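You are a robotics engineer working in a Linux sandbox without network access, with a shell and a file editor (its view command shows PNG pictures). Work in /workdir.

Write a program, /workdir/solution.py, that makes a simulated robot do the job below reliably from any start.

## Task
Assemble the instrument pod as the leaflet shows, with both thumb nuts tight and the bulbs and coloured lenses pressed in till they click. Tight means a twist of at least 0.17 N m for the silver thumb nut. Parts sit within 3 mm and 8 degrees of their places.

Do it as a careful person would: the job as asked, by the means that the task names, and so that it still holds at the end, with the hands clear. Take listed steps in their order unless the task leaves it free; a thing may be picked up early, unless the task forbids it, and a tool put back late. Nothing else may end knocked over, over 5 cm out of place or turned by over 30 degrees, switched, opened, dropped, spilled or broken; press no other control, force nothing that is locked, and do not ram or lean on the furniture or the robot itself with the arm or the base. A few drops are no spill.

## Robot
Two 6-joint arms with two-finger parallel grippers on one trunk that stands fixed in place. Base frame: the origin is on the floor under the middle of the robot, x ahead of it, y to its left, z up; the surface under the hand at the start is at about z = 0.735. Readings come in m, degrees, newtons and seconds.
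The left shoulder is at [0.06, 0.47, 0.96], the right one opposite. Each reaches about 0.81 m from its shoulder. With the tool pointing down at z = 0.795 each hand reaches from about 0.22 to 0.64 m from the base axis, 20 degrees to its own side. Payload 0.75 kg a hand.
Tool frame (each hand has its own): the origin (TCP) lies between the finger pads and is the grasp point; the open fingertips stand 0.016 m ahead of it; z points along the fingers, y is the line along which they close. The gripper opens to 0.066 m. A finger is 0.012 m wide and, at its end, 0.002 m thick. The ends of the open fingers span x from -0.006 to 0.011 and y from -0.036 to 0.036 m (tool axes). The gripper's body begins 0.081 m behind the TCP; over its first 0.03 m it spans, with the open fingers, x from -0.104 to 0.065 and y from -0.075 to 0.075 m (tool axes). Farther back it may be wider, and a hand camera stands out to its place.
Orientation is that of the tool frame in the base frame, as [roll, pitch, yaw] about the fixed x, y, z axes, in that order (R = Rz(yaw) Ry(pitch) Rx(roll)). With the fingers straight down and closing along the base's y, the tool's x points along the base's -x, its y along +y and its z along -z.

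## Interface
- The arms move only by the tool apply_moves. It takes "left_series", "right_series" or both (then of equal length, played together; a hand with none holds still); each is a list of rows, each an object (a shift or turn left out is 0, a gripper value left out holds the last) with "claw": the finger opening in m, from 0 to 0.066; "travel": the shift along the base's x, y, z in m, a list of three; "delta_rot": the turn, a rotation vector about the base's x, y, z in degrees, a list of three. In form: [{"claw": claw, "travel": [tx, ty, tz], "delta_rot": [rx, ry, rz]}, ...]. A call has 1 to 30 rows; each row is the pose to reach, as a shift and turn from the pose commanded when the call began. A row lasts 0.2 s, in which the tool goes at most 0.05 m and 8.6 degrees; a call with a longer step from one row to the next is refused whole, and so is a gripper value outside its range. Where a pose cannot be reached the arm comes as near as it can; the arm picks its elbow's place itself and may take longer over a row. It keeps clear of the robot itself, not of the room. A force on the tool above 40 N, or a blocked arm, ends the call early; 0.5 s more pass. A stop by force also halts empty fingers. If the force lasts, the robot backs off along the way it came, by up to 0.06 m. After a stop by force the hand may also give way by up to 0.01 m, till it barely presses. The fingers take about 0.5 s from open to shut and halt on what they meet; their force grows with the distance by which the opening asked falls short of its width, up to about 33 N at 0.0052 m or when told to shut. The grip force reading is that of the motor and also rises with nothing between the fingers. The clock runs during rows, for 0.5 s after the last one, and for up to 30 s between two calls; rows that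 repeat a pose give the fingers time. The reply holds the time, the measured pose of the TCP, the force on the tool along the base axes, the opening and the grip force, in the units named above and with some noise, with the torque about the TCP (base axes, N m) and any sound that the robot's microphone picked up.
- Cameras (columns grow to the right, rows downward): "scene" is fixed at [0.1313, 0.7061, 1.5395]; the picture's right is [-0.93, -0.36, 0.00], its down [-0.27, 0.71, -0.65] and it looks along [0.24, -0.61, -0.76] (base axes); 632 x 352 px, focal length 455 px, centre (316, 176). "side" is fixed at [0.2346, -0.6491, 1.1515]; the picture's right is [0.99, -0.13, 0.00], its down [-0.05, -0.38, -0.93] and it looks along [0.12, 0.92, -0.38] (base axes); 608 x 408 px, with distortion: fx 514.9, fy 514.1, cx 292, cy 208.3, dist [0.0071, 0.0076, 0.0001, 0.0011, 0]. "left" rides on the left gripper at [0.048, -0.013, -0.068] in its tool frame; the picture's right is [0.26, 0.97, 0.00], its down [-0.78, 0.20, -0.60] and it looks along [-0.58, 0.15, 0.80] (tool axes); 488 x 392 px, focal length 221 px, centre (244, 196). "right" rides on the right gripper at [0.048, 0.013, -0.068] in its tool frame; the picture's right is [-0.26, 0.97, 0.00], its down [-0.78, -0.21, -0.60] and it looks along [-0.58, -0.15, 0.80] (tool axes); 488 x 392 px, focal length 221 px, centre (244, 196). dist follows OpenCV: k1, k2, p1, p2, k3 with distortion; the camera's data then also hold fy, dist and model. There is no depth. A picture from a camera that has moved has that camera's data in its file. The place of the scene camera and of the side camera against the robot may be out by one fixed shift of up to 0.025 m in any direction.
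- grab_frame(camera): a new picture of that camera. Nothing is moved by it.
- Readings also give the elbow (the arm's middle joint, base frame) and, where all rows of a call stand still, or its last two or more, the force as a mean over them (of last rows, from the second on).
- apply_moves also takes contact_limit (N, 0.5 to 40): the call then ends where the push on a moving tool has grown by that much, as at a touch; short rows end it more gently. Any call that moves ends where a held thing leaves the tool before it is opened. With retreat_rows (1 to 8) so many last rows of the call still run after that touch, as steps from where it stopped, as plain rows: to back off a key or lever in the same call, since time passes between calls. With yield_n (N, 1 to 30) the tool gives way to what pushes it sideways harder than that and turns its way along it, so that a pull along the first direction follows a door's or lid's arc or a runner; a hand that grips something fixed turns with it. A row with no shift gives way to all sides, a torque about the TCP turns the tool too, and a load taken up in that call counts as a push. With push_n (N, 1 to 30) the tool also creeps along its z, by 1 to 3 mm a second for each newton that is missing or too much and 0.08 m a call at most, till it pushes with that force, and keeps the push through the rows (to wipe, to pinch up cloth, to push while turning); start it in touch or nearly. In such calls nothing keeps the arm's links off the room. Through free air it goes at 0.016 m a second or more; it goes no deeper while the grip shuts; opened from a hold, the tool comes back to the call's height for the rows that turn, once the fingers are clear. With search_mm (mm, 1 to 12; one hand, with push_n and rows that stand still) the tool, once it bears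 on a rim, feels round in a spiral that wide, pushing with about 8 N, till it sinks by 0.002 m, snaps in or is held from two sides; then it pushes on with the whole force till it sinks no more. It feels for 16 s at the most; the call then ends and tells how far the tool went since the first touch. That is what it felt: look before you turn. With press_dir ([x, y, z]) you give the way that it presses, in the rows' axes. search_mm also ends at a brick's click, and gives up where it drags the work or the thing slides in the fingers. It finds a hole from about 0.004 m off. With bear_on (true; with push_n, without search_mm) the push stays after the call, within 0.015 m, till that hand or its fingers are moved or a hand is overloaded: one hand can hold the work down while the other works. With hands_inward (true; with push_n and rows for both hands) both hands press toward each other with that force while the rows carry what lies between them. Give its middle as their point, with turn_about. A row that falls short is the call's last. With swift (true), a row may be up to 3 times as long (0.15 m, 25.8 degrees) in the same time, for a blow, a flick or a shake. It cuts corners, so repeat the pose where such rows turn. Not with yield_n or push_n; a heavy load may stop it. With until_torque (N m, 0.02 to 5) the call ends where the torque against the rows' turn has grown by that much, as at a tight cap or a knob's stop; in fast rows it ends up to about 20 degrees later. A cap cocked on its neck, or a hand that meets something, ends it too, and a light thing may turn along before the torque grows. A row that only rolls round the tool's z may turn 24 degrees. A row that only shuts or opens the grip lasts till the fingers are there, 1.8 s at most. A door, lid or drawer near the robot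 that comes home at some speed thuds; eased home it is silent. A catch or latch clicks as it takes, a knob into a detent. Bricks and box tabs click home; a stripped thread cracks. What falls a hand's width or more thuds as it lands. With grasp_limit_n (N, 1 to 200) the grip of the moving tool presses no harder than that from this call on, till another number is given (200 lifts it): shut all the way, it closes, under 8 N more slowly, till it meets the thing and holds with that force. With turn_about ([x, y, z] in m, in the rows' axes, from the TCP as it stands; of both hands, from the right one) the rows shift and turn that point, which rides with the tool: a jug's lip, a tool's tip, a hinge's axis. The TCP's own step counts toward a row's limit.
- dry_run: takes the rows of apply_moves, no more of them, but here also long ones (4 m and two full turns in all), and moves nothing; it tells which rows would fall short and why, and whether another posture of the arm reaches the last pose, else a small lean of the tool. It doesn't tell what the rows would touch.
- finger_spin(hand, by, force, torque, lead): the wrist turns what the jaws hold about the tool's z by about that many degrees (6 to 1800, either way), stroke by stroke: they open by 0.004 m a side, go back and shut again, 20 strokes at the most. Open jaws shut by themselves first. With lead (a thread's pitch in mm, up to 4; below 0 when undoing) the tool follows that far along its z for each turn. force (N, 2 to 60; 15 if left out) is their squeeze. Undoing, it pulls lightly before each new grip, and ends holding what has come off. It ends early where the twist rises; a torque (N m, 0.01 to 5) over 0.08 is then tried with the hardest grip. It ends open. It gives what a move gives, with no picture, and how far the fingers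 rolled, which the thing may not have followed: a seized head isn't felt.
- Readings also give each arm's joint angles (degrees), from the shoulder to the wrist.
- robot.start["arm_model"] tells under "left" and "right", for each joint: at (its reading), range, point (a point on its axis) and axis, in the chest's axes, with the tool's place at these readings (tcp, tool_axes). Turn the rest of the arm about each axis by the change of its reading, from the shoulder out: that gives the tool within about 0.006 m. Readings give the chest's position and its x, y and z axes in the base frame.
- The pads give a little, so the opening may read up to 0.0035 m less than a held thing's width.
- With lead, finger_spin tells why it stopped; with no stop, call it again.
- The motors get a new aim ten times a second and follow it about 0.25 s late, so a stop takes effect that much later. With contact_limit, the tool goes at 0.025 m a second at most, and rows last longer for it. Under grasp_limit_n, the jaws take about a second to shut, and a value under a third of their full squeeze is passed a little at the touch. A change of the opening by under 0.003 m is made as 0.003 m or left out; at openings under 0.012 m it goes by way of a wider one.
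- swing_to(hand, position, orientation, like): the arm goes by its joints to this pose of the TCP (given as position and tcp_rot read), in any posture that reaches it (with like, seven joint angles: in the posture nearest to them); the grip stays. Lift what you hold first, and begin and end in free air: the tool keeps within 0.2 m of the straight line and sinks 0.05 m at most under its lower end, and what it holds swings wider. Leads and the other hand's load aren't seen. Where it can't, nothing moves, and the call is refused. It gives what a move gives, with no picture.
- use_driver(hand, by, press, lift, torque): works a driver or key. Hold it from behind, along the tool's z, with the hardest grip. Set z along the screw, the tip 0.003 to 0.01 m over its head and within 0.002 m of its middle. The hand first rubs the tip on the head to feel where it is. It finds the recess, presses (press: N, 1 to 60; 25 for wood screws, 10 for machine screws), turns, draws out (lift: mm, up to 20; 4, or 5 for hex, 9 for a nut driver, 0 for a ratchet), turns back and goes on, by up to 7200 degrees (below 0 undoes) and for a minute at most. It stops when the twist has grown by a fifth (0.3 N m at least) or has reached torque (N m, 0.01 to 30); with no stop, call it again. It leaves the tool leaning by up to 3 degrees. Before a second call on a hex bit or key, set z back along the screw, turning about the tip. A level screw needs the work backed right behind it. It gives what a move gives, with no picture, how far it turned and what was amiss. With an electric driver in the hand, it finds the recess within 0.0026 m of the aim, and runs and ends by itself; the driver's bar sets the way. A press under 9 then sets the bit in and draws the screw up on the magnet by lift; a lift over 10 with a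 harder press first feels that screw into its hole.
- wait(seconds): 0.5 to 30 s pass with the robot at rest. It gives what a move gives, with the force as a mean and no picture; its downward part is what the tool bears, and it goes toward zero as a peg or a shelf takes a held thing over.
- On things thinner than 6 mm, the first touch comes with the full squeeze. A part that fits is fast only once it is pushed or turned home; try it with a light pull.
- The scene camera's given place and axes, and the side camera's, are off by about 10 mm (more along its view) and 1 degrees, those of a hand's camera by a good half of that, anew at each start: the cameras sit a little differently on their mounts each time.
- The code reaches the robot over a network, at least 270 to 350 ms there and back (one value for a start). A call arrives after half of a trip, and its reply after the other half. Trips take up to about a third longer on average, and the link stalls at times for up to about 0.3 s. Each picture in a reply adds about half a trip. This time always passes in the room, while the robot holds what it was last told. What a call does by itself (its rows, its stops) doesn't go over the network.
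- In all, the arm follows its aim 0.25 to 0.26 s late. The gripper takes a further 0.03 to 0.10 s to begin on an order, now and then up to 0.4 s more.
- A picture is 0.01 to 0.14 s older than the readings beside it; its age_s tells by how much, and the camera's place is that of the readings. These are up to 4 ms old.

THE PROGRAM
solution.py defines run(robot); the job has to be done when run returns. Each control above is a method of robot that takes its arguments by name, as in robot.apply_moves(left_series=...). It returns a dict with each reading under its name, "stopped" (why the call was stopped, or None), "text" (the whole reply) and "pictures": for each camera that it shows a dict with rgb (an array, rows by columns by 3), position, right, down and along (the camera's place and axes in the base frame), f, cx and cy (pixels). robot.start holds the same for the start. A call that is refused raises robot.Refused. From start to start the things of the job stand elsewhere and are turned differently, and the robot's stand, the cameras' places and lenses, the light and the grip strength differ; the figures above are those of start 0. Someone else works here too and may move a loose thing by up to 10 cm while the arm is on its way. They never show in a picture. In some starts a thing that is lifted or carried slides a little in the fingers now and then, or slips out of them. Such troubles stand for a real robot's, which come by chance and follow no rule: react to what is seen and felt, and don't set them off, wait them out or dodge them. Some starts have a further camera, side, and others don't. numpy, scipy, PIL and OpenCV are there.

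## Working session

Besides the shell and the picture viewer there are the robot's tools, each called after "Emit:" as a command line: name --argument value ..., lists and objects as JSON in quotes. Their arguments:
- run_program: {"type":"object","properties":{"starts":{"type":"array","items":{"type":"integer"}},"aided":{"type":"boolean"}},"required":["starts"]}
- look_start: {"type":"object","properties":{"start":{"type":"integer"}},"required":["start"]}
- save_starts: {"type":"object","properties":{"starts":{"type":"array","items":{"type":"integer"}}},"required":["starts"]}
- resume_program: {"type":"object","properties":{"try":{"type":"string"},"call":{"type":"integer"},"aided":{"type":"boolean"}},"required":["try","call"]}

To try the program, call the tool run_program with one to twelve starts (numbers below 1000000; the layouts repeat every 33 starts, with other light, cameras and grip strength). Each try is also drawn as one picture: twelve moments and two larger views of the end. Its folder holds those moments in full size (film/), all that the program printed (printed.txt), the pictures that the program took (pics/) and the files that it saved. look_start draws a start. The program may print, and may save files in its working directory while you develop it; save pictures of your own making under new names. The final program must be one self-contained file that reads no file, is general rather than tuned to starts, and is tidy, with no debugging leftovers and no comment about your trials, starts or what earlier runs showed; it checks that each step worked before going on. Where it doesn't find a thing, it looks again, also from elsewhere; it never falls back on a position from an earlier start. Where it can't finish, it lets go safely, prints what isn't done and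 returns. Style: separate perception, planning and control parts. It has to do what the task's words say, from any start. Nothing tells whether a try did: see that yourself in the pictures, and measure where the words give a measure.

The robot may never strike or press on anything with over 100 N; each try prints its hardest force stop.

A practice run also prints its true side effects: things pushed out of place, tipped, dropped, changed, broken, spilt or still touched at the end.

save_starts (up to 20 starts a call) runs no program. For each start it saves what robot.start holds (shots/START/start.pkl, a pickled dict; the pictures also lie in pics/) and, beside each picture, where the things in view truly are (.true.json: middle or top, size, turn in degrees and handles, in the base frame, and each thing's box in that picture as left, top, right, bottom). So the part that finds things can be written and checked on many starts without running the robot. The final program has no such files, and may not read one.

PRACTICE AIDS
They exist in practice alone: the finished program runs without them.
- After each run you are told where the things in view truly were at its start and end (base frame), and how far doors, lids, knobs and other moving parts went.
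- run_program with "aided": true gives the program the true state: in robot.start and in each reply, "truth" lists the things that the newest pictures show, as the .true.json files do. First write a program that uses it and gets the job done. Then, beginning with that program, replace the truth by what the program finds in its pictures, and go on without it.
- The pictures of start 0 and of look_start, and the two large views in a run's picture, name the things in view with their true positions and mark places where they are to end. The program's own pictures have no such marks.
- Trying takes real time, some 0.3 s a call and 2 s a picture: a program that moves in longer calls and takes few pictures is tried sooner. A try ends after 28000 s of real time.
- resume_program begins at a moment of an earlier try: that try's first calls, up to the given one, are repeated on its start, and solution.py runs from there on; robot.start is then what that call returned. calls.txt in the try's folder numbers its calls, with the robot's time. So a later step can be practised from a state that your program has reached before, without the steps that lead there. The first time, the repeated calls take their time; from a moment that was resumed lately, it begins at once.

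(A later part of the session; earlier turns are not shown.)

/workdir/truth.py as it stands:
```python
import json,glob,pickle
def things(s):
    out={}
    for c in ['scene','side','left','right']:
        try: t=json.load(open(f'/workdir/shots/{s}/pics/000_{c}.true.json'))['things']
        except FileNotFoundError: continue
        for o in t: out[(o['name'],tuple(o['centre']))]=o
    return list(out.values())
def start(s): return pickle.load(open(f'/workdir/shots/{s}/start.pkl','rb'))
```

```bash
cd /workdir; ls -R runs | head -60; cut -c1-260 runs/003_start0/printed.txt | head -120; cat runs/003_start0/calls.txt | cut -c1-200
```

```text
runs:
003_start0

runs/003_start0:
calls.txt
film
film.png
log.pkl
pics
printed.txt
solution.py

runs/003_start0/film:
00_0s.png
01_7s.png
02_7s.png
03_15s.png
04_15s.png
05_20s.png
06_20s.png
07_26s.png
08_26s.png
09_32s.png
10_32s.png
11_35s.png

runs/003_start0/pics:
000_left.json
000_left.png
000_right.json
000_right.png
000_scene.json
000_scene.png
000_side.json
000_side.png
002_left.json
002_left.png
007_left.json
007_left.png
009_left.json
009_left.png
011_left.json
011_left.png
014_left.json
014_left.png
016_left.json
016_left.png
018_left.json
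018_left.png
021_left.json
021_left.png
024_right.json
024_right.png
026_right.json
026_right.png
030_right.json
030_right.png
/workdir/runs/003_start0 ['Refused', 'start']
['stopped', 'text', 't', 'left_position', 'left_tcp_rot', 'left_ft_force', 'left_ft_torque', 'left_gripper_width', 'left_grip_force', 'left_joint angles', 'left_elbow', 'right_position', 'right_tcp_rot', 'right_ft_force', 'right_ft_torque', 'right_gripper_widt
[{'name': 'black pod back', 'centre': [0.393, 0.125, 0.77], 'size': [0.224, 0.086, 0.05], 'yaw': -91.0, 'tilt': 0, 'foot_top_z': [0.745, 0.795]}, {'name': 'speedometer', 'centre': [0.461, 0.448, 0.757], 'size': [0.056, 0.06, 0.035], 'yaw': -1.0, 'tilt': 13, 'f
go left [0.4   0.125 0.9  ] err [-2.9  5.2 -2.8] [0.3 0.1 0.1] None [] real 1.95 t 2.7
t: 2.7
left_position: [0.3971, 0.1302, 0.8972]
left_tcp_rot: [179.7, -0.1, -179.9]
left_ft_force: [-4.5, 5.2, -0.3]
left_mean force: [-4.69, 5.74, -0.21]
left_ft_torque: [0.03, 0.1, -0.08]
left_gripper_width: 0.0659
left_grip_force: 0.0
left_joint angles: [45.3, 28.7, 0.0, 80.3, -0.1, 71.3, 45.4]
left_elbow: [0.198, 0.3309, 1.1948]
right_position: [0.3341, -0.113, 1.0259]
right_tcp_rot: [-179.0, -0.8, -179.7]
right_ft_force: [0.4, 0.9, 1.0]
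right_mean force: [0.29, 0.59, 0.61]
right_ft_torque: [-0.08, 0.02, 0.02]
right_gripper_width: 0.0659
right_grip_force: 0.0
right_joint angles: [52.5, 19.2, 0.0, 70.5, 0.1, 91.7, 52.1]
right_elbow: [0.154, -0.3469, 1.2241]
left joints allow a turn about the tool's z of: [220.0, -130.0]
chest position: [-0.0, -0.0001, 0.9601]
chest axes: [[1.0, 0.0, 0.0], [0.0, 1.0, 0.0], [0.0, 0.0, 1.0]]
['stopped', 'text', 't', 'left_position', 'left_tcp_rot', 'left_ft_force', 'left_mean force', 'left_ft_torque', 'left_gripper_width', 'left_grip_force', 'left_joint angles', 'left_elbow', 'right_position', 'right_tcp_rot', 'right_ft_force', 'right_mean force',
shot left ['left'] real 0.53
taken
['stopped', 'text', 'taken', 'truth', 'pictures']
t: 4.5
left_position: [0.3973, 0.1299, 0.8974]
left_tcp_rot: [179.7, -0.1, -179.9]
left_ft_force: [-4.5, 4.8, -0.6]
left_mean force: [-4.39, 5.29, 0.17]
left_ft_torque: [0.03, 0.06, -0.06]
left_gripper_width: 0.0659
left_grip_force: 0.1
left_joint angles: [45.3, 28.7, 0.0, 80.3, -0.1, 71.3, 45.4]
left_elbow: [0.198, 0.3309, 1.1948]
right_position: [0.3341, -0.113, 1.0259]
right_tcp_rot: [-179.0, -0.8, -179.7]
right_ft_force: [0.6, 0.2, 0.1]
right_mean force: [0.42, 0.38, 0.43]
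right_ft_torque: [-0.07, 0.02, 0.0]
right_gripper_width: 0.0659
right_grip_force: 0.1
right_joint angles: [52.5, 19.2, 0.0, 70.5, 0.1, 91.7, 52.1]
right_elbow: [0.154, -0.3469, 1.2241]
chest position: [-0.0, -0.0001, 0.9601]
chest axes: [[1.0, 0.0, 0.0], [0.0, 1.0, 0.0], [0.0, 0.0, 1.0]]
['stopped', 'text', 't', 'left_position', 'left_tcp_rot', 'left_ft_force', 'left_mean force', 'left_ft_torque', 'left_gripper_width', 'left_grip_force', 'left_joint angles', 'left_elbow', 'right_position', 'right_tcp_rot', 'right_ft_force', 'right_mean force',
{'stopped': None, 'text': 'left hand would fall short: row 1 (row 1: the arm is stretched; short by 0.361 m and 0.0 degrees; no clear posture reaches the last pose from here)', 'left hand would fall short': 'row 1 (row 1: the arm is stretched; short by 0.361 m
go left [0.4   0.125 0.83 ] err [0.7 1.4 1.2] [-0.4 -0.6  0.1] None [] real 1.35 t 6.6
shot left ['left'] real 0.57
go left [0.49  0.125 0.83 ] err [-4.   3.6 -4.6] [0.3 0.2 0.1] None [] real 1.29 t 8.8
shot left ['left'] real 0.50
go left [0.5   0.125 0.81 ] err [-6.6  2.7 -4.8] [ 0.5  0.4 -0.1] None [] real 1.11 t 10.9
shot left ['left'] real 0.52
go left [0.44 0.4  0.84] err [-3.3 -1.9 -4.3] [-0.2  0.8  0. ] None [] real 2.10 t 14.6
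shot left ['left'] real 0.64
go left [0.3   0.325 0.79 ] err [-2.7  2.6  0. ] [-0.   0.2  0. ] None [] real 1.51 t 17.5
shot left ['left'] real 0.48
go left [0.3   0.325 0.85 ] err [-6.1  3.2 -0.3] [ 0.1  0.9 -0. ] None [] real 1.34 t 19.6
shot left ['left'] real 0.56
go left [0.3   0.325 0.85 ] err [-4.7  2.3  0.4] [0.1 0.4 0.1] None [] real 1.70 t 22.2
shot left ['left'] real 0.49
go right [ 0.42 -0.08  0.79] err [-6.4 -3.5  0.6] [ 0.1 -0.  -0.1] None [] real 2.72 t 25.7
shot right ['right'] real 0.80
go right [ 0.5  -0.04  0.8 ] err [-12.1  -6.3  -2.7] [ 0.1  0.1 -0.2] None [] real 1.42 t 27.8
shot right ['right'] real 0.60
go right [0.42 0.   0.9 ] err [ -9.6  -8.1 -19.7] [-1.1  0.9  0.3] None [] real 1.65 t 30.5
go right [0.6  0.16 0.93] err [-179.2 -160.4  -32.7] [-0.  23.8  0.1] None [] real 0.62 t 31.5
shot right ['right'] real 0.55
go right [0.42 0.   0.95] err [-178.8 -155.7  -29.6] [-0.1 23.5 -0.5] None [] real 2.43 t 35.1
1 2.7 s apply_moves
2 3.0 s grab_frame
3 4.5 s wait
4 4.8 s dry_run
5 6.6 s apply_moves
6 6.9 s grab_frame
7 8.8 s apply_moves
8 9.2 s grab_frame
9 10.9 s apply_moves
10 11.3 s grab_frame
11 14.6 s apply_moves
12 15.0 s grab_frame
13 17.5 s apply_moves
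14 17.8 s grab_frame
15 19.6 s apply_moves
16 19.9 s grab_frame
17 22.2 s apply_moves
18 22.5 s grab_frame
19 25.7 s apply_moves
20 26.1 s grab_frame
21 27.8 s apply_moves
22 28.1 s grab_frame
23 30.5 s apply_moves
24 31.5 s apply_moves
25 31.9 s grab_frame
26 35.1 s apply_moves
```

```bash
cd /workdir; cat > mont.py <<'E'
import sys
from PIL import Image, ImageDraw
def mont(files,out,cols=3,scale=1.0,crop=None):
    ims=[]
    for f in files:
        im=Image.open(f).convert('RGB')
        if crop: im=im.crop(crop)
        if scale!=1: im=im.resize((int(im.width*scale),int(im.height*scale)),Image.LANCZOS)
        ImageDraw.Draw(im).text((3,3),f.split('/')[-1],fill=(255,255,0))
        ims.append(im)
    w=max(i.width for i in ims);h=max(i.height for i in ims)
    W=Image.new('RGB',(w*min(cols,len(ims)),h*((len(ims)+cols-1)//cols)))
    for k,i in enumerate(ims): W.paste(i,((k%cols)*w,(k//cols)*h))
    W.save(out)
if __name__=='__main__':
    mont(sys.argv[4:],sys.argv[1],int(sys.argv[2]),float(sys.argv[3]))
E
P=runs/003_start0/pics; python3 mont.py v/a.png 3 1.3 $P/002_left.png $P/007_left.png $P/009_left.png $P/011_left.png $P/014_left.png $P/016_left.png $P/018_left.png $P/021_left.png $P/024_right.png
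python3 -c "
import pickle
L=pickle.load(open('runs/003_start0/log.pkl','rb'))
for r in L[-4:]:
    print('\n'.join(l for l in r['text'].split('\n') if not l.startswith(('left','chest')))); print(r['stopped']); print()
"
```

```text
t: 30.5
right_position: [0.4104, -0.0081, 0.8803]
right_tcp_rot: [-178.9, -0.9, -179.7]
right_ft_force: [2.0, 2.9, -2.3]
right_mean force: [1.17, 1.15, -2.87]
right_ft_torque: [0.08, 0.01, 0.09]
right_gripper_width: 0.0659
right_grip_force: 0.2
right_joint angles: [52.8, 57.5, 0.0, 30.7, 0.1, 93.2, 52.5]
right_elbow: [0.2319, -0.243, 1.0711]
right joints allow a turn about the tool's z of: [120.0, -220.0]
None

t: 31.5
right_position: [0.4208, -0.0004, 0.8973]
right_tcp_rot: [-180.0, 1.2, -179.9]
right_ft_force: [-2.2, -3.5, 0.9]
right_ft_torque: [0.03, 0.04, 0.01]
right_gripper_width: 0.0659
right_grip_force: 0.1
right_joint angles: [52.8, 63.7, 0.0, 15.2, -0.9, 100.4, 52.5]
right_elbow: [0.239, -0.2351, 1.0389]
right hand out of reach, approached as far as the arm can: row 1 (row 1: the arm is stretched; short by 0.016 m and 1.0 degrees)
right joints allow a turn about the tool's z of: [120.0, -220.0]
None

taken
None

t: 35.1
right_position: [0.2412, -0.1557, 0.9204]
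right_tcp_rot: [-179.8, -23.5, 179.5]
right_ft_force: [2.8, 4.3, -0.6]
right_mean force: [3.15, 4.77, -1.0]
right_ft_torque: [0.01, -0.1, -0.1]
right_gripper_width: 0.0659
right_grip_force: 0.0
right_joint angles: [50.3, 15.6, 0.0, 100.0, 18.1, 80.4, 45.1]
right_elbow: [0.148, -0.3639, 1.233]
right joints allow a turn about the tool's z of: [130.0, -220.0]
None
```

View /workdir/v/a.png

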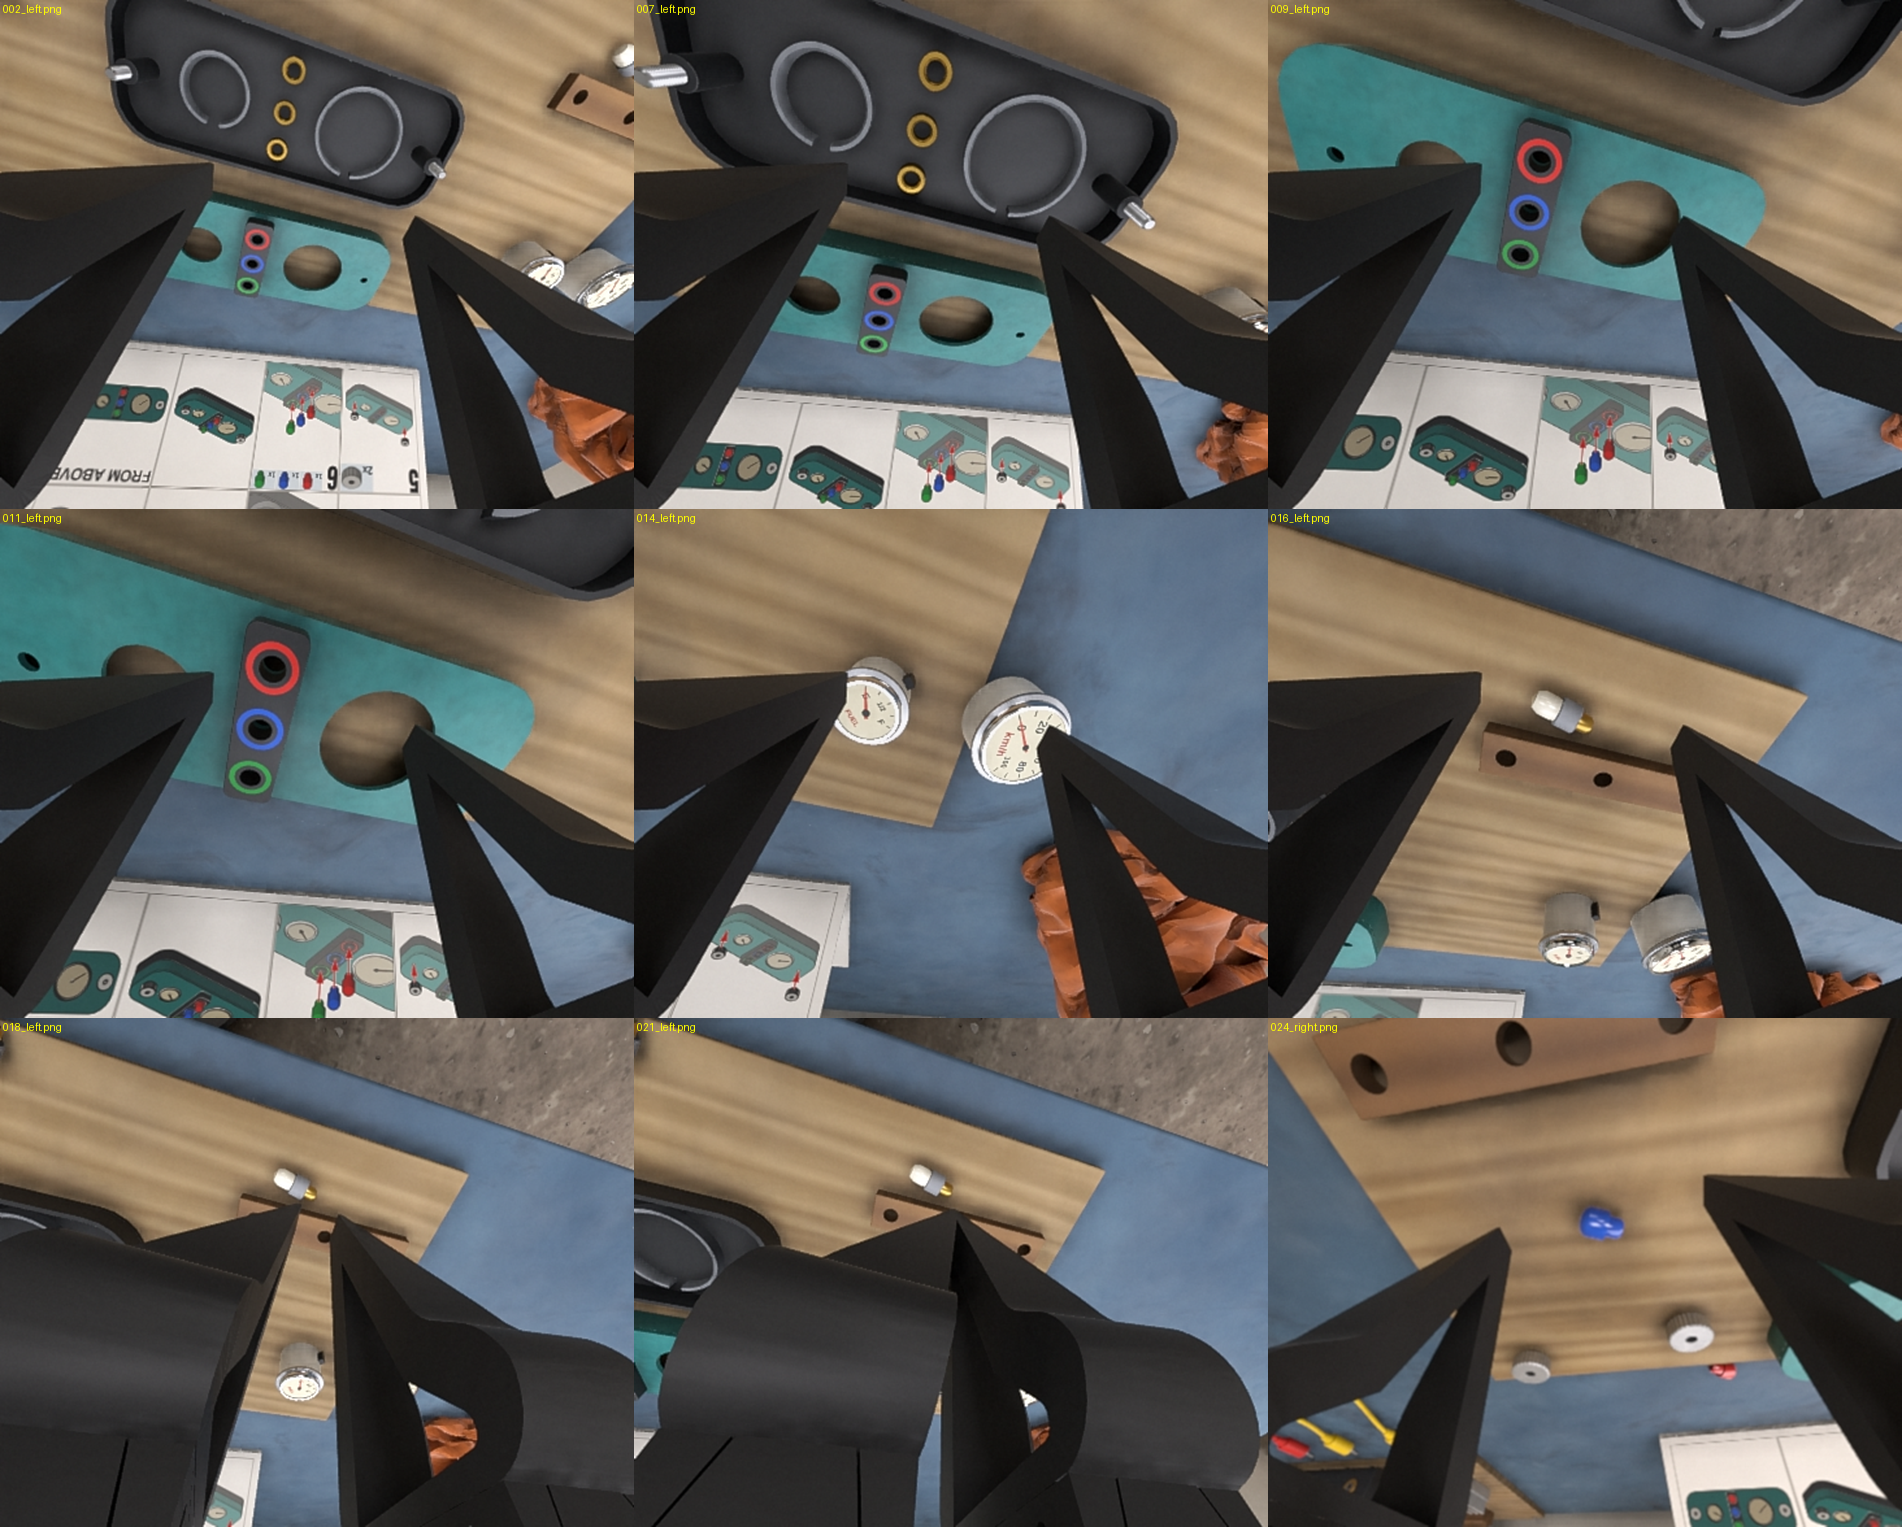

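```bash
cd /workdir
python3 -c "
import pickle, numpy as np
from truth import *
from scipy.spatial.transform import Rotation as Rot
np.set_printoptions(precision=4,suppress=True,linewidth=150)
def fk(m,q):
    p=np.array(m['tcp']);R=np.array(m['tool_axes']).T
    for j in range(6,-1,-1):
        a=np.array(m['axis'][j])
        if not a.any(): continue
        Q=Rot.from_rotvec(a/np.linalg.norm(a)*np.radians(q[j]-m['at'][j])).as_matrix()
        p=Q@(p-m['point'][j])+m['point'][j];R=Q@R
    return p,R
for s in range(4):
  d=start(s)
  for h in ['left','right']:
    m=d['arm_model'][h]
    p,R=fk(m,np.zeros(7)); print(s,h,p,Rot.from_matrix(R).as_euler('xyz',degrees=True),d['chest position'],m['range'][1],m['range'][5])
L=pickle.load(open('runs/003_start0/log.pkl','rb'))
d=start(0)
for r in L:
    if 't' in r:
        o=[]
        for h in ['left','right']:
            p,R=fk(d['arm_model'][h],r[h+'_joint angles'])
            o+=[(p+d['chest position']-r[h+'_position'])*1000,(Rot.from_matrix(R)*Rot.from_euler('xyz',r[h+'_tcp_rot'],degrees=True).inv()).as_rotvec(degrees=True)]
        print(np.round(np.concatenate(o),2))
print('camera in tool')
for s in range(8):
  d=start(s)
  for h in ['left','right']:
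    m=d['arm_model'][h];R=np.array(m['tool_axes']).T;c=d['pictures'][h]
    print(s,h,R.T@(c['position']-d[h+'_position']),R.T@c['right'],R.T@c['along'],c['f'],c['cx'],c['cy'],c['rgb'].shape,c.get('dist'))
print(set((h,start(s)['pictures'][h]['f'],start(s)['pictures'][h]['rgb'].shape,str(start(s)['pictures'][h].get('dist'))) for s in range(40) for h in ['left','right']))
"
```

```text
0 left [0.1194 0.47   0.7996] [ 0.0006 -0.0557 -0.0461] [-0.0, -0.0001, 0.9601] [-104.0, 70.0] [-105.0, 126.0]
0 right [ 0.1194 -0.47    0.7997] [ 0.0018 -0.0421  0.0532] [-0.0, -0.0001, 0.9601] [-104.0, 70.0] [-105.0, 126.0]
1 left [0.1195 0.4699 0.7997] [-0.0002 -0.0462 -0.0467] [0.0001, -0.0, 0.9599] [-104.0, 70.0] [-105.0, 126.0]
1 right [ 0.1196 -0.4699  0.7997] [-0.0042 -0.0513  0.032 ] [0.0001, -0.0, 0.9599] [-104.0, 70.0] [-105.0, 126.0]
2 left [0.1195 0.47   0.7997] [ 0.0027 -0.0425 -0.0459] [0.0, 0.0001, 0.96] [-104.0, 70.0] [-105.0, 126.0]
2 right [ 0.1195 -0.47    0.7997] [-0.0004 -0.045   0.0414] [0.0, 0.0001, 0.96] [-104.0, 70.0] [-105.0, 126.0]
3 left [0.1196 0.47   0.7998] [ 0.0021 -0.0466 -0.0512] [0.0, -0.0, 0.96] [-104.0, 70.0] [-105.0, 126.0]
3 right [ 0.1195 -0.4699  0.7998] [-0.0021 -0.0457  0.05  ] [0.0, -0.0, 0.96] [-104.0, 70.0] [-105.0, 126.0]
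[ 0.12 -0.54  0.1  -0.03 -0.01  0.02 -0.37  0.17 -0.16 -0.05  0.09  0.05]
[-0.09 -0.2  -0.1   0.03  0.06  0.   -0.47  0.17 -0.16 -0.05  0.09  0.05]
[ 0.36  0.21  0.17  0.02 -0.    0.02 -0.25  0.44 -0.17  0.03  0.03  0.05]
[ 0.4   0.08  0.57 -0.06 -0.04  0.02 -0.25  0.44 -0.17  0.03  0.03  0.05]
[-0.23 -0.03  0.36 -0.04  0.    0.06 -0.32  0.35  0.62  0.11 -0.03  0.05]
[ 0.02 -0.36  0.35 -0.04  0.    0.   -0.32  0.35  0.62  0.11 -0.03  0.05]
[ 0.37 -0.24  0.34 -0.07 -0.05  0.07 -0.32  0.35  0.52  0.01 -0.03  0.06]
[-0.37  0.03  0.11 -0.03  0.09 -0.04  0.3  -0.13  0.52  0.01 -0.03 -0.04]
[ 0.1  -0.13  0.56 -0.04  0.01 -0.04  0.17 -0.09  0.04 -0.04  0.02  0.01]
[ 0.03 -0.02  0.16  0.03 -0.02 -0.01 -0.36  0.26  0.34  0.04 -0.    0.05]
[-0.07  0.08 -0.04  0.03  0.08 -0.01  0.02  0.21  0.55  0.05 -0.01 -0.04]
[-0.17  0.08 -0.14  0.03  0.08 -0.01 -0.3   0.12  0.44  0.02  0.03 -0.01]
[ 0.19  0.    0.14  0.02 -0.09 -0.01  0.31 -0.03 -0.22  0.01 -0.07  0.05]
camera in tool
0 left [ 0.0485 -0.0121 -0.0669] [0.2571 0.9663 0.0007] [-0.577   0.153   0.8022] 221.3 244.0 196.0 (392, 488, 3) None
0 right [ 0.0472  0.0129 -0.0684] [-0.2549  0.9669  0.0005] [-0.5775 -0.1526  0.802 ] 221.3 244.0 196.0 (392, 488, 3) None
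1 left [ 0.0465 -0.0126 -0.067 ] [ 0.256   0.9667 -0.0009] [-0.5771  0.1535  0.802 ] 221.3 244.0 196.0 (392, 488, 3) None
1 right [ 0.0473  0.0123 -0.0683] [-0.2564  0.9665 -0.0005] [-0.577  -0.1527  0.8023] 221.3 244.0 196.0 (392, 488, 3) None
2 left [ 0.0475 -0.0113 -0.0667] [0.2554 0.9668 0.0008] [-0.5767  0.1517  0.8028] 221.3 244.0 196.0 (392, 488, 3) None
2 right [ 0.0471  0.0123 -0.0684] [-0.2567  0.9664  0.0009] [-0.5764 -0.1539  0.8026] 221.3 244.0 196.0 (392, 488, 3) None
3 left [ 0.0465 -0.013  -0.0671] [0.2564 0.9666 0.    ] [-0.5768  0.1529  0.8024] 221.3 244.0 196.0 (392, 488, 3) None
3 right [ 0.0475  0.0123 -0.0682] [-0.2558  0.9667  0.0003] [-0.5765 -0.1529  0.8027] 221.3 244.0 196.0 (392, 488, 3) None
4 left [ 0.0469 -0.0129 -0.0673] [0.2552 0.9668 0.0003] [-0.5776  0.1523  0.802 ] 221.3 244.0 196.0 (392, 488, 3) None
4 right [ 0.0477  0.0125 -0.068 ] [-0.2567  0.9666  0.0001] [-0.5773 -0.1536  0.8021] 221.3 244.0 196.0 (392, 488, 3) None
5 left [ 0.0485 -0.0132 -0.0668] [ 0.2576  0.9663 -0.0004] [-0.5753  0.1537  0.8035] 221.3 244.0 196.0 (392, 488, 3) None
5 right [ 0.0478  0.013  -0.0683] [-0.2544  0.967   0.0006] [-0.576  -0.152   0.8031] 221.3 244.0 196.0 (392, 488, 3) None
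6 left [ 0.0478 -0.0139 -0.0668] [0.2564 0.9666 0.0019] [-0.5782  0.1517  0.8017] 221.3 244.0 196.0 (392, 488, 3) None
6 right [ 0.0481  0.0126 -0.0686] [-0.2562  0.9666  0.0007] [-0.5782 -0.1538  0.8012] 221.3 244.0 196.0 (392, 488, 3) None
7 left [ 0.0481 -0.012  -0.0671] [ 0.2559  0.9667 -0.0006] [-0.5771  0.1533  0.8023] 221.3 244.0 196.0 (392, 488, 3) None
7 right [ 0.0474  0.0129 -0.0681] [-0.2557  0.9667 -0.0009] [-0.5772 -0.152   0.8023] 221.3 244.0 196.0 (392, 488, 3) None
{('right', 221.3, (392, 488, 3), 'None'), ('left', 221.3, (392, 488, 3), 'None')}
```

```bash
cd /workdir; cat > lib0.py <<'E'
import numpy as np, pickle, time
from scipy.spatial.transform import Rotation as Rot
np.set_printoptions(precision=3,suppress=True,linewidth=170)
def rv(v): return Rot.from_rotvec(v).as_matrix()
def lg(R): return Rot.from_matrix(R).as_rotvec()
def Rz(a): c,s=np.cos(a),np.sin(a); return np.array([[c,-s,0],[s,c,0],[0,0,1.]])
def Ry(a): c,s=np.cos(a),np.sin(a); return np.array([[c,0,s],[0,1.,0],[-s,0,c]])
def Rx(a): c,s=np.cos(a),np.sin(a); return np.array([[1.,0,0],[0,c,-s],[0,s,c]])
UP=np.array([0.05955,0,0.3]); FORE=0.3; TOOL=0.1997
LIM=np.radians([[-175,175],[-104,70],[2,178],[-175,175],[-105,126],[-175,175]])
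SH={'left':np.array([0.06,0.47,0.96]),'right':np.array([0.06,-0.47,0.96])}
SG={'left':np.array([-1,1,1,-1,1,-1.]),'right':np.ones(6)}
def chain(h,q):
    R0=Rz(q[0]);R1=R0@Ry(q[1]);e=SH[h]+R1@UP;R2=R1@Ry(q[2]);w=e+R2[:,2]*FORE
    R3=R2@Rz(q[3]);R4=R3@Ry(q[4]);R5=R4@Rz(q[5]);p=w+R5[:,2]*TOOL
    return p,R5,[SH[h],SH[h],e,w,w,w],[R0[:,2],R1[:,1],R2[:,1],R3[:,2],R4[:,1],R5[:,2]]
def fk(h,q): return chain(h,q)[:2]
def jac(h,q):
    p,R,pts,ax=chain(h,q)
    return np.array([np.r_[np.cross(a,p-o),a] for o,a in zip(pts,ax)]).T
def ik(h,p,R,flip=False):
    w=p-R[:,2]*TOOL-SH[h];q0=np.arctan2(w[1],w[0]);r=np.hypot(w[0],w[1]);d=np.linalg.norm(w)
    L=np.linalg.norm(UP);o=np.arctan2(UP[0],UP[2])
    c=(d*d-L*L-FORE**2)/(2*L*FORE)
    if abs(c)>1: return None
    b=np.arccos(c);q1=np.arctan2(r,w[2])-np.arctan2(FORE*np.sin(b),L+FORE*c)-o;q2=b+o
    M=(Rz(q0)@Ry(q1+q2)).T@R
    s=-1 if flip else 1
    q4=s*np.arccos(np.clip(M[2,2],-1,1));q3=np.arctan2(s*M[1,2],s*M[0,2]);q5=np.arctan2(s*M[2,1],-s*M[2,0])
    return np.array([q0,q1,q2,q3,q4,q5])
def ok(q,m=3): return q is not None and np.all(q>LIM[:,0]+np.radians(m)) and np.all(q<LIM[:,1]-np.radians(m))
def qread(r,h): return np.radians(np.array(r[h+'_joint angles'])[[0,1,3,4,5,6]])*SG[h]
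def pread(r,h): return np.array(r[h+'_position']),Rot.from_euler('xyz',r[h+'_tcp_rot'],degrees=True).as_matrix()
DOWN=np.diag([-1.,1,-1])
def orient(yaw,tilt=0,side=0):
    "degrees; tilt>0 leans the fingers forward (away from camera side)"
    return Rz(np.radians(yaw))@Ry(-np.radians(tilt))@Rx(np.radians(side))@DOWN
class Rig:
    def __init__(s,robot):
        s.robot=robot;s.r=robot.start;s.cmd={h:pread(s.r,h) for h in SH};s.log=[]
    def rows(s,h,poses,claw=None,**kw):
        p0,R0=s.cmd[h]
        rows=[dict(travel=(p-p0).tolist(),delta_rot=np.degrees(lg(R@R0.T)).tolist()) for p,R in poses]
        if claw is not None:
            for r in rows:r['claw']=claw
        r=s.robot.apply_moves(**{h+'_series':rows},**kw);s.r=r;s.cmd[h]=poses[-1]
        s.log.append(dict(kind='move',h=h,cmd=poses[-1],r=r,poses=poses,kw=kw))
        ex=s.extra(r)
        if r['stopped'] or ex: print('  !',r['stopped'],ex)
        return r
    def extra(s,r):
        import re
        return [l for l in r['text'].split('\n') if not re.match(r'(t:|left_|right_|chest|\w+ joints allow)',l)]
    def go(s,h,p,R,claw=None,hold=1,**kw):
        p=np.array(p,float);qa=ik(h,*s.cmd[h]);qb=ik(h,p,R)
        assert ok(qb,1),(h,p,qb)
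        n=1
        while True:
            P=[fk(h,qa+(qb-qa)*i/n) for i in range(n+1)]
            if all(np.linalg.norm(a[0]-b[0])<0.04 and np.linalg.norm(lg(a[1]@b[1].T))<np.radians(8) for a,b in zip(P,P[1:])):break
            n+=1
        P=P[1:]
        while len(P)>20: s.rows(h,P[:20],claw);P=P[20:]
        return s.rows(h,P+[P[-1]]*hold,claw,**kw)
    def line(s,h,p,R=None,claw=None,step=0.01,hold=1,**kw):
        p=np.array(p,float);p0,R0=s.cmd[h];R=R0 if R is None else R;w=lg(R@R0.T)
        n=int(min(28,max(1,np.ceil(np.linalg.norm(p-p0)/step),np.ceil(np.linalg.norm(w)/np.radians(6)))))
        return s.rows(h,[(p0+(p-p0)*min(1,i/n),rv(w*min(1,i/n))@R0) for i in range(1,n+1+hold)],claw,**kw)
    def shot(s,c,tag=''):
        r=s.robot.grab_frame(camera=c);s.log.append(dict(kind='shot',h=c,pic=r['pictures'][c],r=s.r,truth=r.get('truth'),tag=tag));return r['pictures'][c]
    def save(s): pickle.dump(s.log,open('log.pkl','wb'))
def find(truth,name): return [t for t in truth if name in t['name']]
E
cat > solution.py <<'E'
import sys; sys.path.insert(0,'/workdir')
from lib0 import *
def run(robot):
    g=Rig(robot); rng=np.random.default_rng(1)
    try:
        pod=np.array(find(robot.start['truth'],'pod back')[0]['centre'])
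        for h in ('left','right'):
            sg=1 if h=='left' else -1
            for o in SH: g.go(o,[0.30,0.33*(1 if o=='left' else -1),1.0],DOWN,claw=0.066)
            n=0;tries=0
            while n<30 and tries<3000:
                tries+=1
                az=np.degrees(np.arctan2(*(pod-SH[h])[[1,0]]))
                R=orient(az+rng.uniform(-130,130),rng.uniform(-45,45) if n>10 else 0,rng.uniform(-10,10) if n>10 else 0)
                aim=R@np.array([-0.40,0.11*sg,0.91]);d=rng.uniform(0.16,0.25)
                cam=pod+[0,0,-0.02]-aim*d+rng.normal(size=3)*0.01
                p=cam-R@np.array([0.0475,-0.0127*sg,-0.0677])
                q=ik(h,p,R)
                if not ok(q,6) or p[2]<0.83 or q[4]<0.4 or q[2]<np.radians(28) or abs(q[3])>1.5 or (p-R[:,2]*0.1)[0]>pod[0]+0.1: continue
                if min((p+R@np.array([x,y,-0.081]))[2] for x in(-.104,.065) for y in(-.075,.075))<0.82: continue
                p0,R0=g.cmd[h];qa=ik(h,p0,R0)
                if min(fk(h,qa+(q-qa)*t)[0][2] for t in np.linspace(0,1,10))<0.825: continue
                g.go(h,p,R,hold=2);g.shot(h);n+=1
                if n in(3,8):
                    for ax in range(3):
                        for st in [1,2,3,4,5,6,8,10,8,6,4,2,0,-2,-4,-6,-8,0]:
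                            e=np.zeros(3);e[ax]=st/1000;g.rows(h,[(p+e,R)])
                    g.shot(h)
            print(h,n,tries)
            p,R=g.cmd[h];g.go(h,[0.30,0.33*sg,1.0],DOWN)
            for w in (0.066,0.05,0.04,0.03,0.02,0.012,0.0):
                g.go(h,[0.30,0.33*sg,1.0],DOWN,claw=w,hold=4);g.shot(h,'fingers')
    finally: g.save()
E
```

```text
(no output)
```

Emit:
run_program --starts '[4,1,13]' --aided true

```text
start 4: the program ran to its end; ended at 520 s after 379 calls; force stops 0; side effects: none; picture: runs/004_start4/film.png
truly, at the start (base frame, m): black pod back middle [0.415, 0.02, 0.77], turned -90.0 degrees; speedometer middle [0.506, 0.218, 0.762], turned -89.0 degrees; fuel gauge middle [0.606, 0.202, 0.752], turned 0.0 degrees; teal pod fascia middle [0.532, 0.02, 0.759], turned -90.0 degrees; small panel bulb middle [0.247, 0.16, 0.741], turned 33.0 degrees; small panel bulb middle [0.352, 0.173, 0.751], turned -92.0 degrees; small panel bulb middle [0.323, 0.296, 0.751], turned 55.0 degrees; silver thumb nut middle [0.529, -0.166, 0.751], turned -11.0 degrees; silver thumb nut middle [0.517, -0.237, 0.751], turned -32.0 degrees; green warning lens middle [0.312, -0.145, 0.751], turned 179.0 degrees; blue warning lens middle [0.356, -0.308, 0.741], turned -123.0 degrees; red warning lens middle [0.365, -0.163, 0.751], turned -117.0 degrees; pod parts board middle [0.435, 0.02, 0.745], turned -90.0 degrees
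truly, at the end (base frame, m): black pod back middle [0.415, 0.02, 0.77], turned -90.0 degrees; speedometer middle [0.506, 0.218, 0.762], turned -89.0 degrees; fuel gauge middle [0.606, 0.202, 0.752], turned 0.0 degrees; teal pod fascia middle [0.532, 0.02, 0.759], turned -90.0 degrees; small panel bulb middle [0.247, 0.16, 0.741], turned 33.0 degrees; small panel bulb middle [0.352, 0.173, 0.751], turned -92.0 degrees; small panel bulb middle [0.323, 0.296, 0.751], turned 55.0 degrees; silver thumb nut middle [0.529, -0.166, 0.751], turned -11.0 degrees; silver thumb nut middle [0.517, -0.237, 0.751], turned -32.0 degrees; green warning lens middle [0.312, -0.145, 0.751], turned 179.0 degrees; blue warning lens middle [0.356, -0.308, 0.741], turned -123.0 degrees; red warning lens middle [0.365, -0.163, 0.751], turned -117.0 degrees; yellow patch lead middle [0.564, -0.465, 0.737]; pod parts board middle [0.435, 0.02, 0.745], turned -90.0 degrees
left 30 61
right 30 110

start 1: the program ran to its end; ended at 538 s after 385 calls; force stops 0; side effects: none; picture: runs/004_start1/film.png
truly, at the start (base frame, m): black pod back middle [0.365, -0.03, 0.77], turned -90.0 degrees; speedometer middle [0.31, 0.314, 0.752], turned 131.0 degrees; fuel gauge middle [0.498, 0.202, 0.762], turned 6.0 degrees; teal pod fascia middle [0.482, -0.03, 0.759], turned -90.0 degrees; small panel bulb middle [0.224, 0.059, 0.741], turned -92.0 degrees; small panel bulb middle [0.209, 0.168, 0.741], turned -2.0 degrees; small panel bulb middle [0.292, 0.049, 0.751], turned -21.0 degrees; silver thumb nut middle [0.544, -0.199, 0.741], turned -9.0 degrees; silver thumb nut middle [0.523, -0.27, 0.751], turned -78.0 degrees; green warning lens middle [0.277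, -0.183, 0.751], turned -171.0 degrees; blue warning lens middle [0.357, -0.341, 0.741], turned 102.0 degrees; red warning lens middle [0.481, -0.215, 0.751], turned 66.0 degrees; pod parts board middle [0.385, -0.03, 0.745], turned -90.0 degrees; pod leaflet middle [0.72, -0.096, 0.868], turned -85.0 degrees; yellow patch lead middle [0.514, -0.515, 0.737]; yellow plug middle [0.609, -0.479, 0.741], turned -90.0 degrees
truly, at the end (base frame, m): black pod back middle [0.365, -0.03, 0.77], turned -90.0 degrees; speedometer middle [0.31, 0.314, 0.752], turned 131.0 degrees; fuel gauge middle [0.498, 0.202, 0.762], turned 6.0 degrees; teal pod fascia middle [0.482, -0.03, 0.759], turned -90.0 degrees; small panel bulb middle [0.224, 0.059, 0.741], turned -92.0 degrees; small panel bulb middle [0.209, 0.168, 0.741], turned -2.0 degrees; small panel bulb middle [0.292, 0.049, 0.751], turned -21.0 degrees; silver thumb nut middle [0.544, -0.199, 0.741], turned -9.0 degrees; silver thumb nut middle [0.523, -0.27, 0.751], turned -78.0 degrees; green warning lens middle [0.277, -0.183, 0.751], turned -171.0 degrees; blue warning lens middle [0.357, -0.341, 0.741], turned 102.0 degrees; red warning lens middle [0.481, -0.215, 0.751], turned 66.0 degrees; yellow patch lead middle [0.514, -0.515, 0.737]; orange work shirt middle [0.589, 0.495, 0.781], its own corners (two of the hem, then the upper outer ends) [[0.549, 0.535, 0.737], [0.483, 0.461, 0.737], [0.605, 0.435, 0.736], [0.513, 0.602, 0.736]], the middle of its top edge [0.59, 0.497, 0.737], 12% lying open; pod parts board middle [0.385, -0.03, 0.745], turned -90.0 degrees
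left 30 63
right 30 49

start 13: the program ran to its end; ended at 528 s after 379 calls; force stops 0; side effects: none; picture: runs/004_start13/film.png
truly, at the start (base frame, m): black pod back middle [0.415, 0.02, 0.77], turned -90.0 degrees; speedometer middle [0.461, 0.241, 0.762], turned -2.0 degrees; fuel gauge middle [0.601, 0.26, 0.752], turned -78.0 degrees; teal pod fascia middle [0.519, 0.033, 0.759], turned 89.0 degrees; small panel bulb middle [0.294, 0.157, 0.751], turned 11.0 degrees; small panel bulb middle [0.313, 0.346, 0.741], turned 104.0 degrees; small panel bulb middle [0.281, 0.038, 0.741], turned -179.0 degrees; silver thumb nut middle [0.596, -0.022, 0.741], turned 76.0 degrees; silver thumb nut middle [0.533, -0.307, 0.741], turned -52.0 degrees; green warning lens middle [0.317, -0.028, 0.751], turned 155.0 degrees; blue warning lens middle [0.293, -0.114, 0.751], turned -166.0 degrees; red warning lens middle [0.61, -0.084, 0.741], turned -66.0 degrees; pod parts board middle [0.435, 0.02, 0.745], turned -90.0 degrees
truly, at the end (base frame, m): black pod back middle [0.415, 0.02, 0.77], turned -90.0 degrees; speedometer middle [0.461, 0.241, 0.762], turned -2.0 degrees; fuel gauge middle [0.601, 0.26, 0.752], turned -78.0 degrees; teal pod fascia middle [0.519, 0.033, 0.759], turned 89.0 degrees; small panel bulb middle [0.294, 0.157, 0.751], turned 11.0 degrees; small panel bulb middle [0.313, 0.346, 0.741], turned 104.0 degrees; small panel bulb middle [0.281, 0.038, 0.741], turned -179.0 degrees; silver thumb nut middle [0.596, -0.022, 0.741], turned 76.0 degrees; silver thumb nut middle [0.533, -0.307, 0.741], turned -52.0 degrees; green warning lens middle [0.317, -0.028, 0.751], turned 155.0 degrees; blue warning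 lens middle [0.293, -0.114, 0.751], turned -166.0 degrees; red warning lens middle [0.61, -0.084, 0.741], turned -66.0 degrees; yellow patch lead middle [0.564, -0.465, 0.737]; pod parts board middle [0.435, 0.02, 0.745], turned -90.0 degrees
left 30 61
right 30 110
```

```bash
ls /workdir/runs
```

```text
003_start0
004_start1
004_start13
004_start4
```

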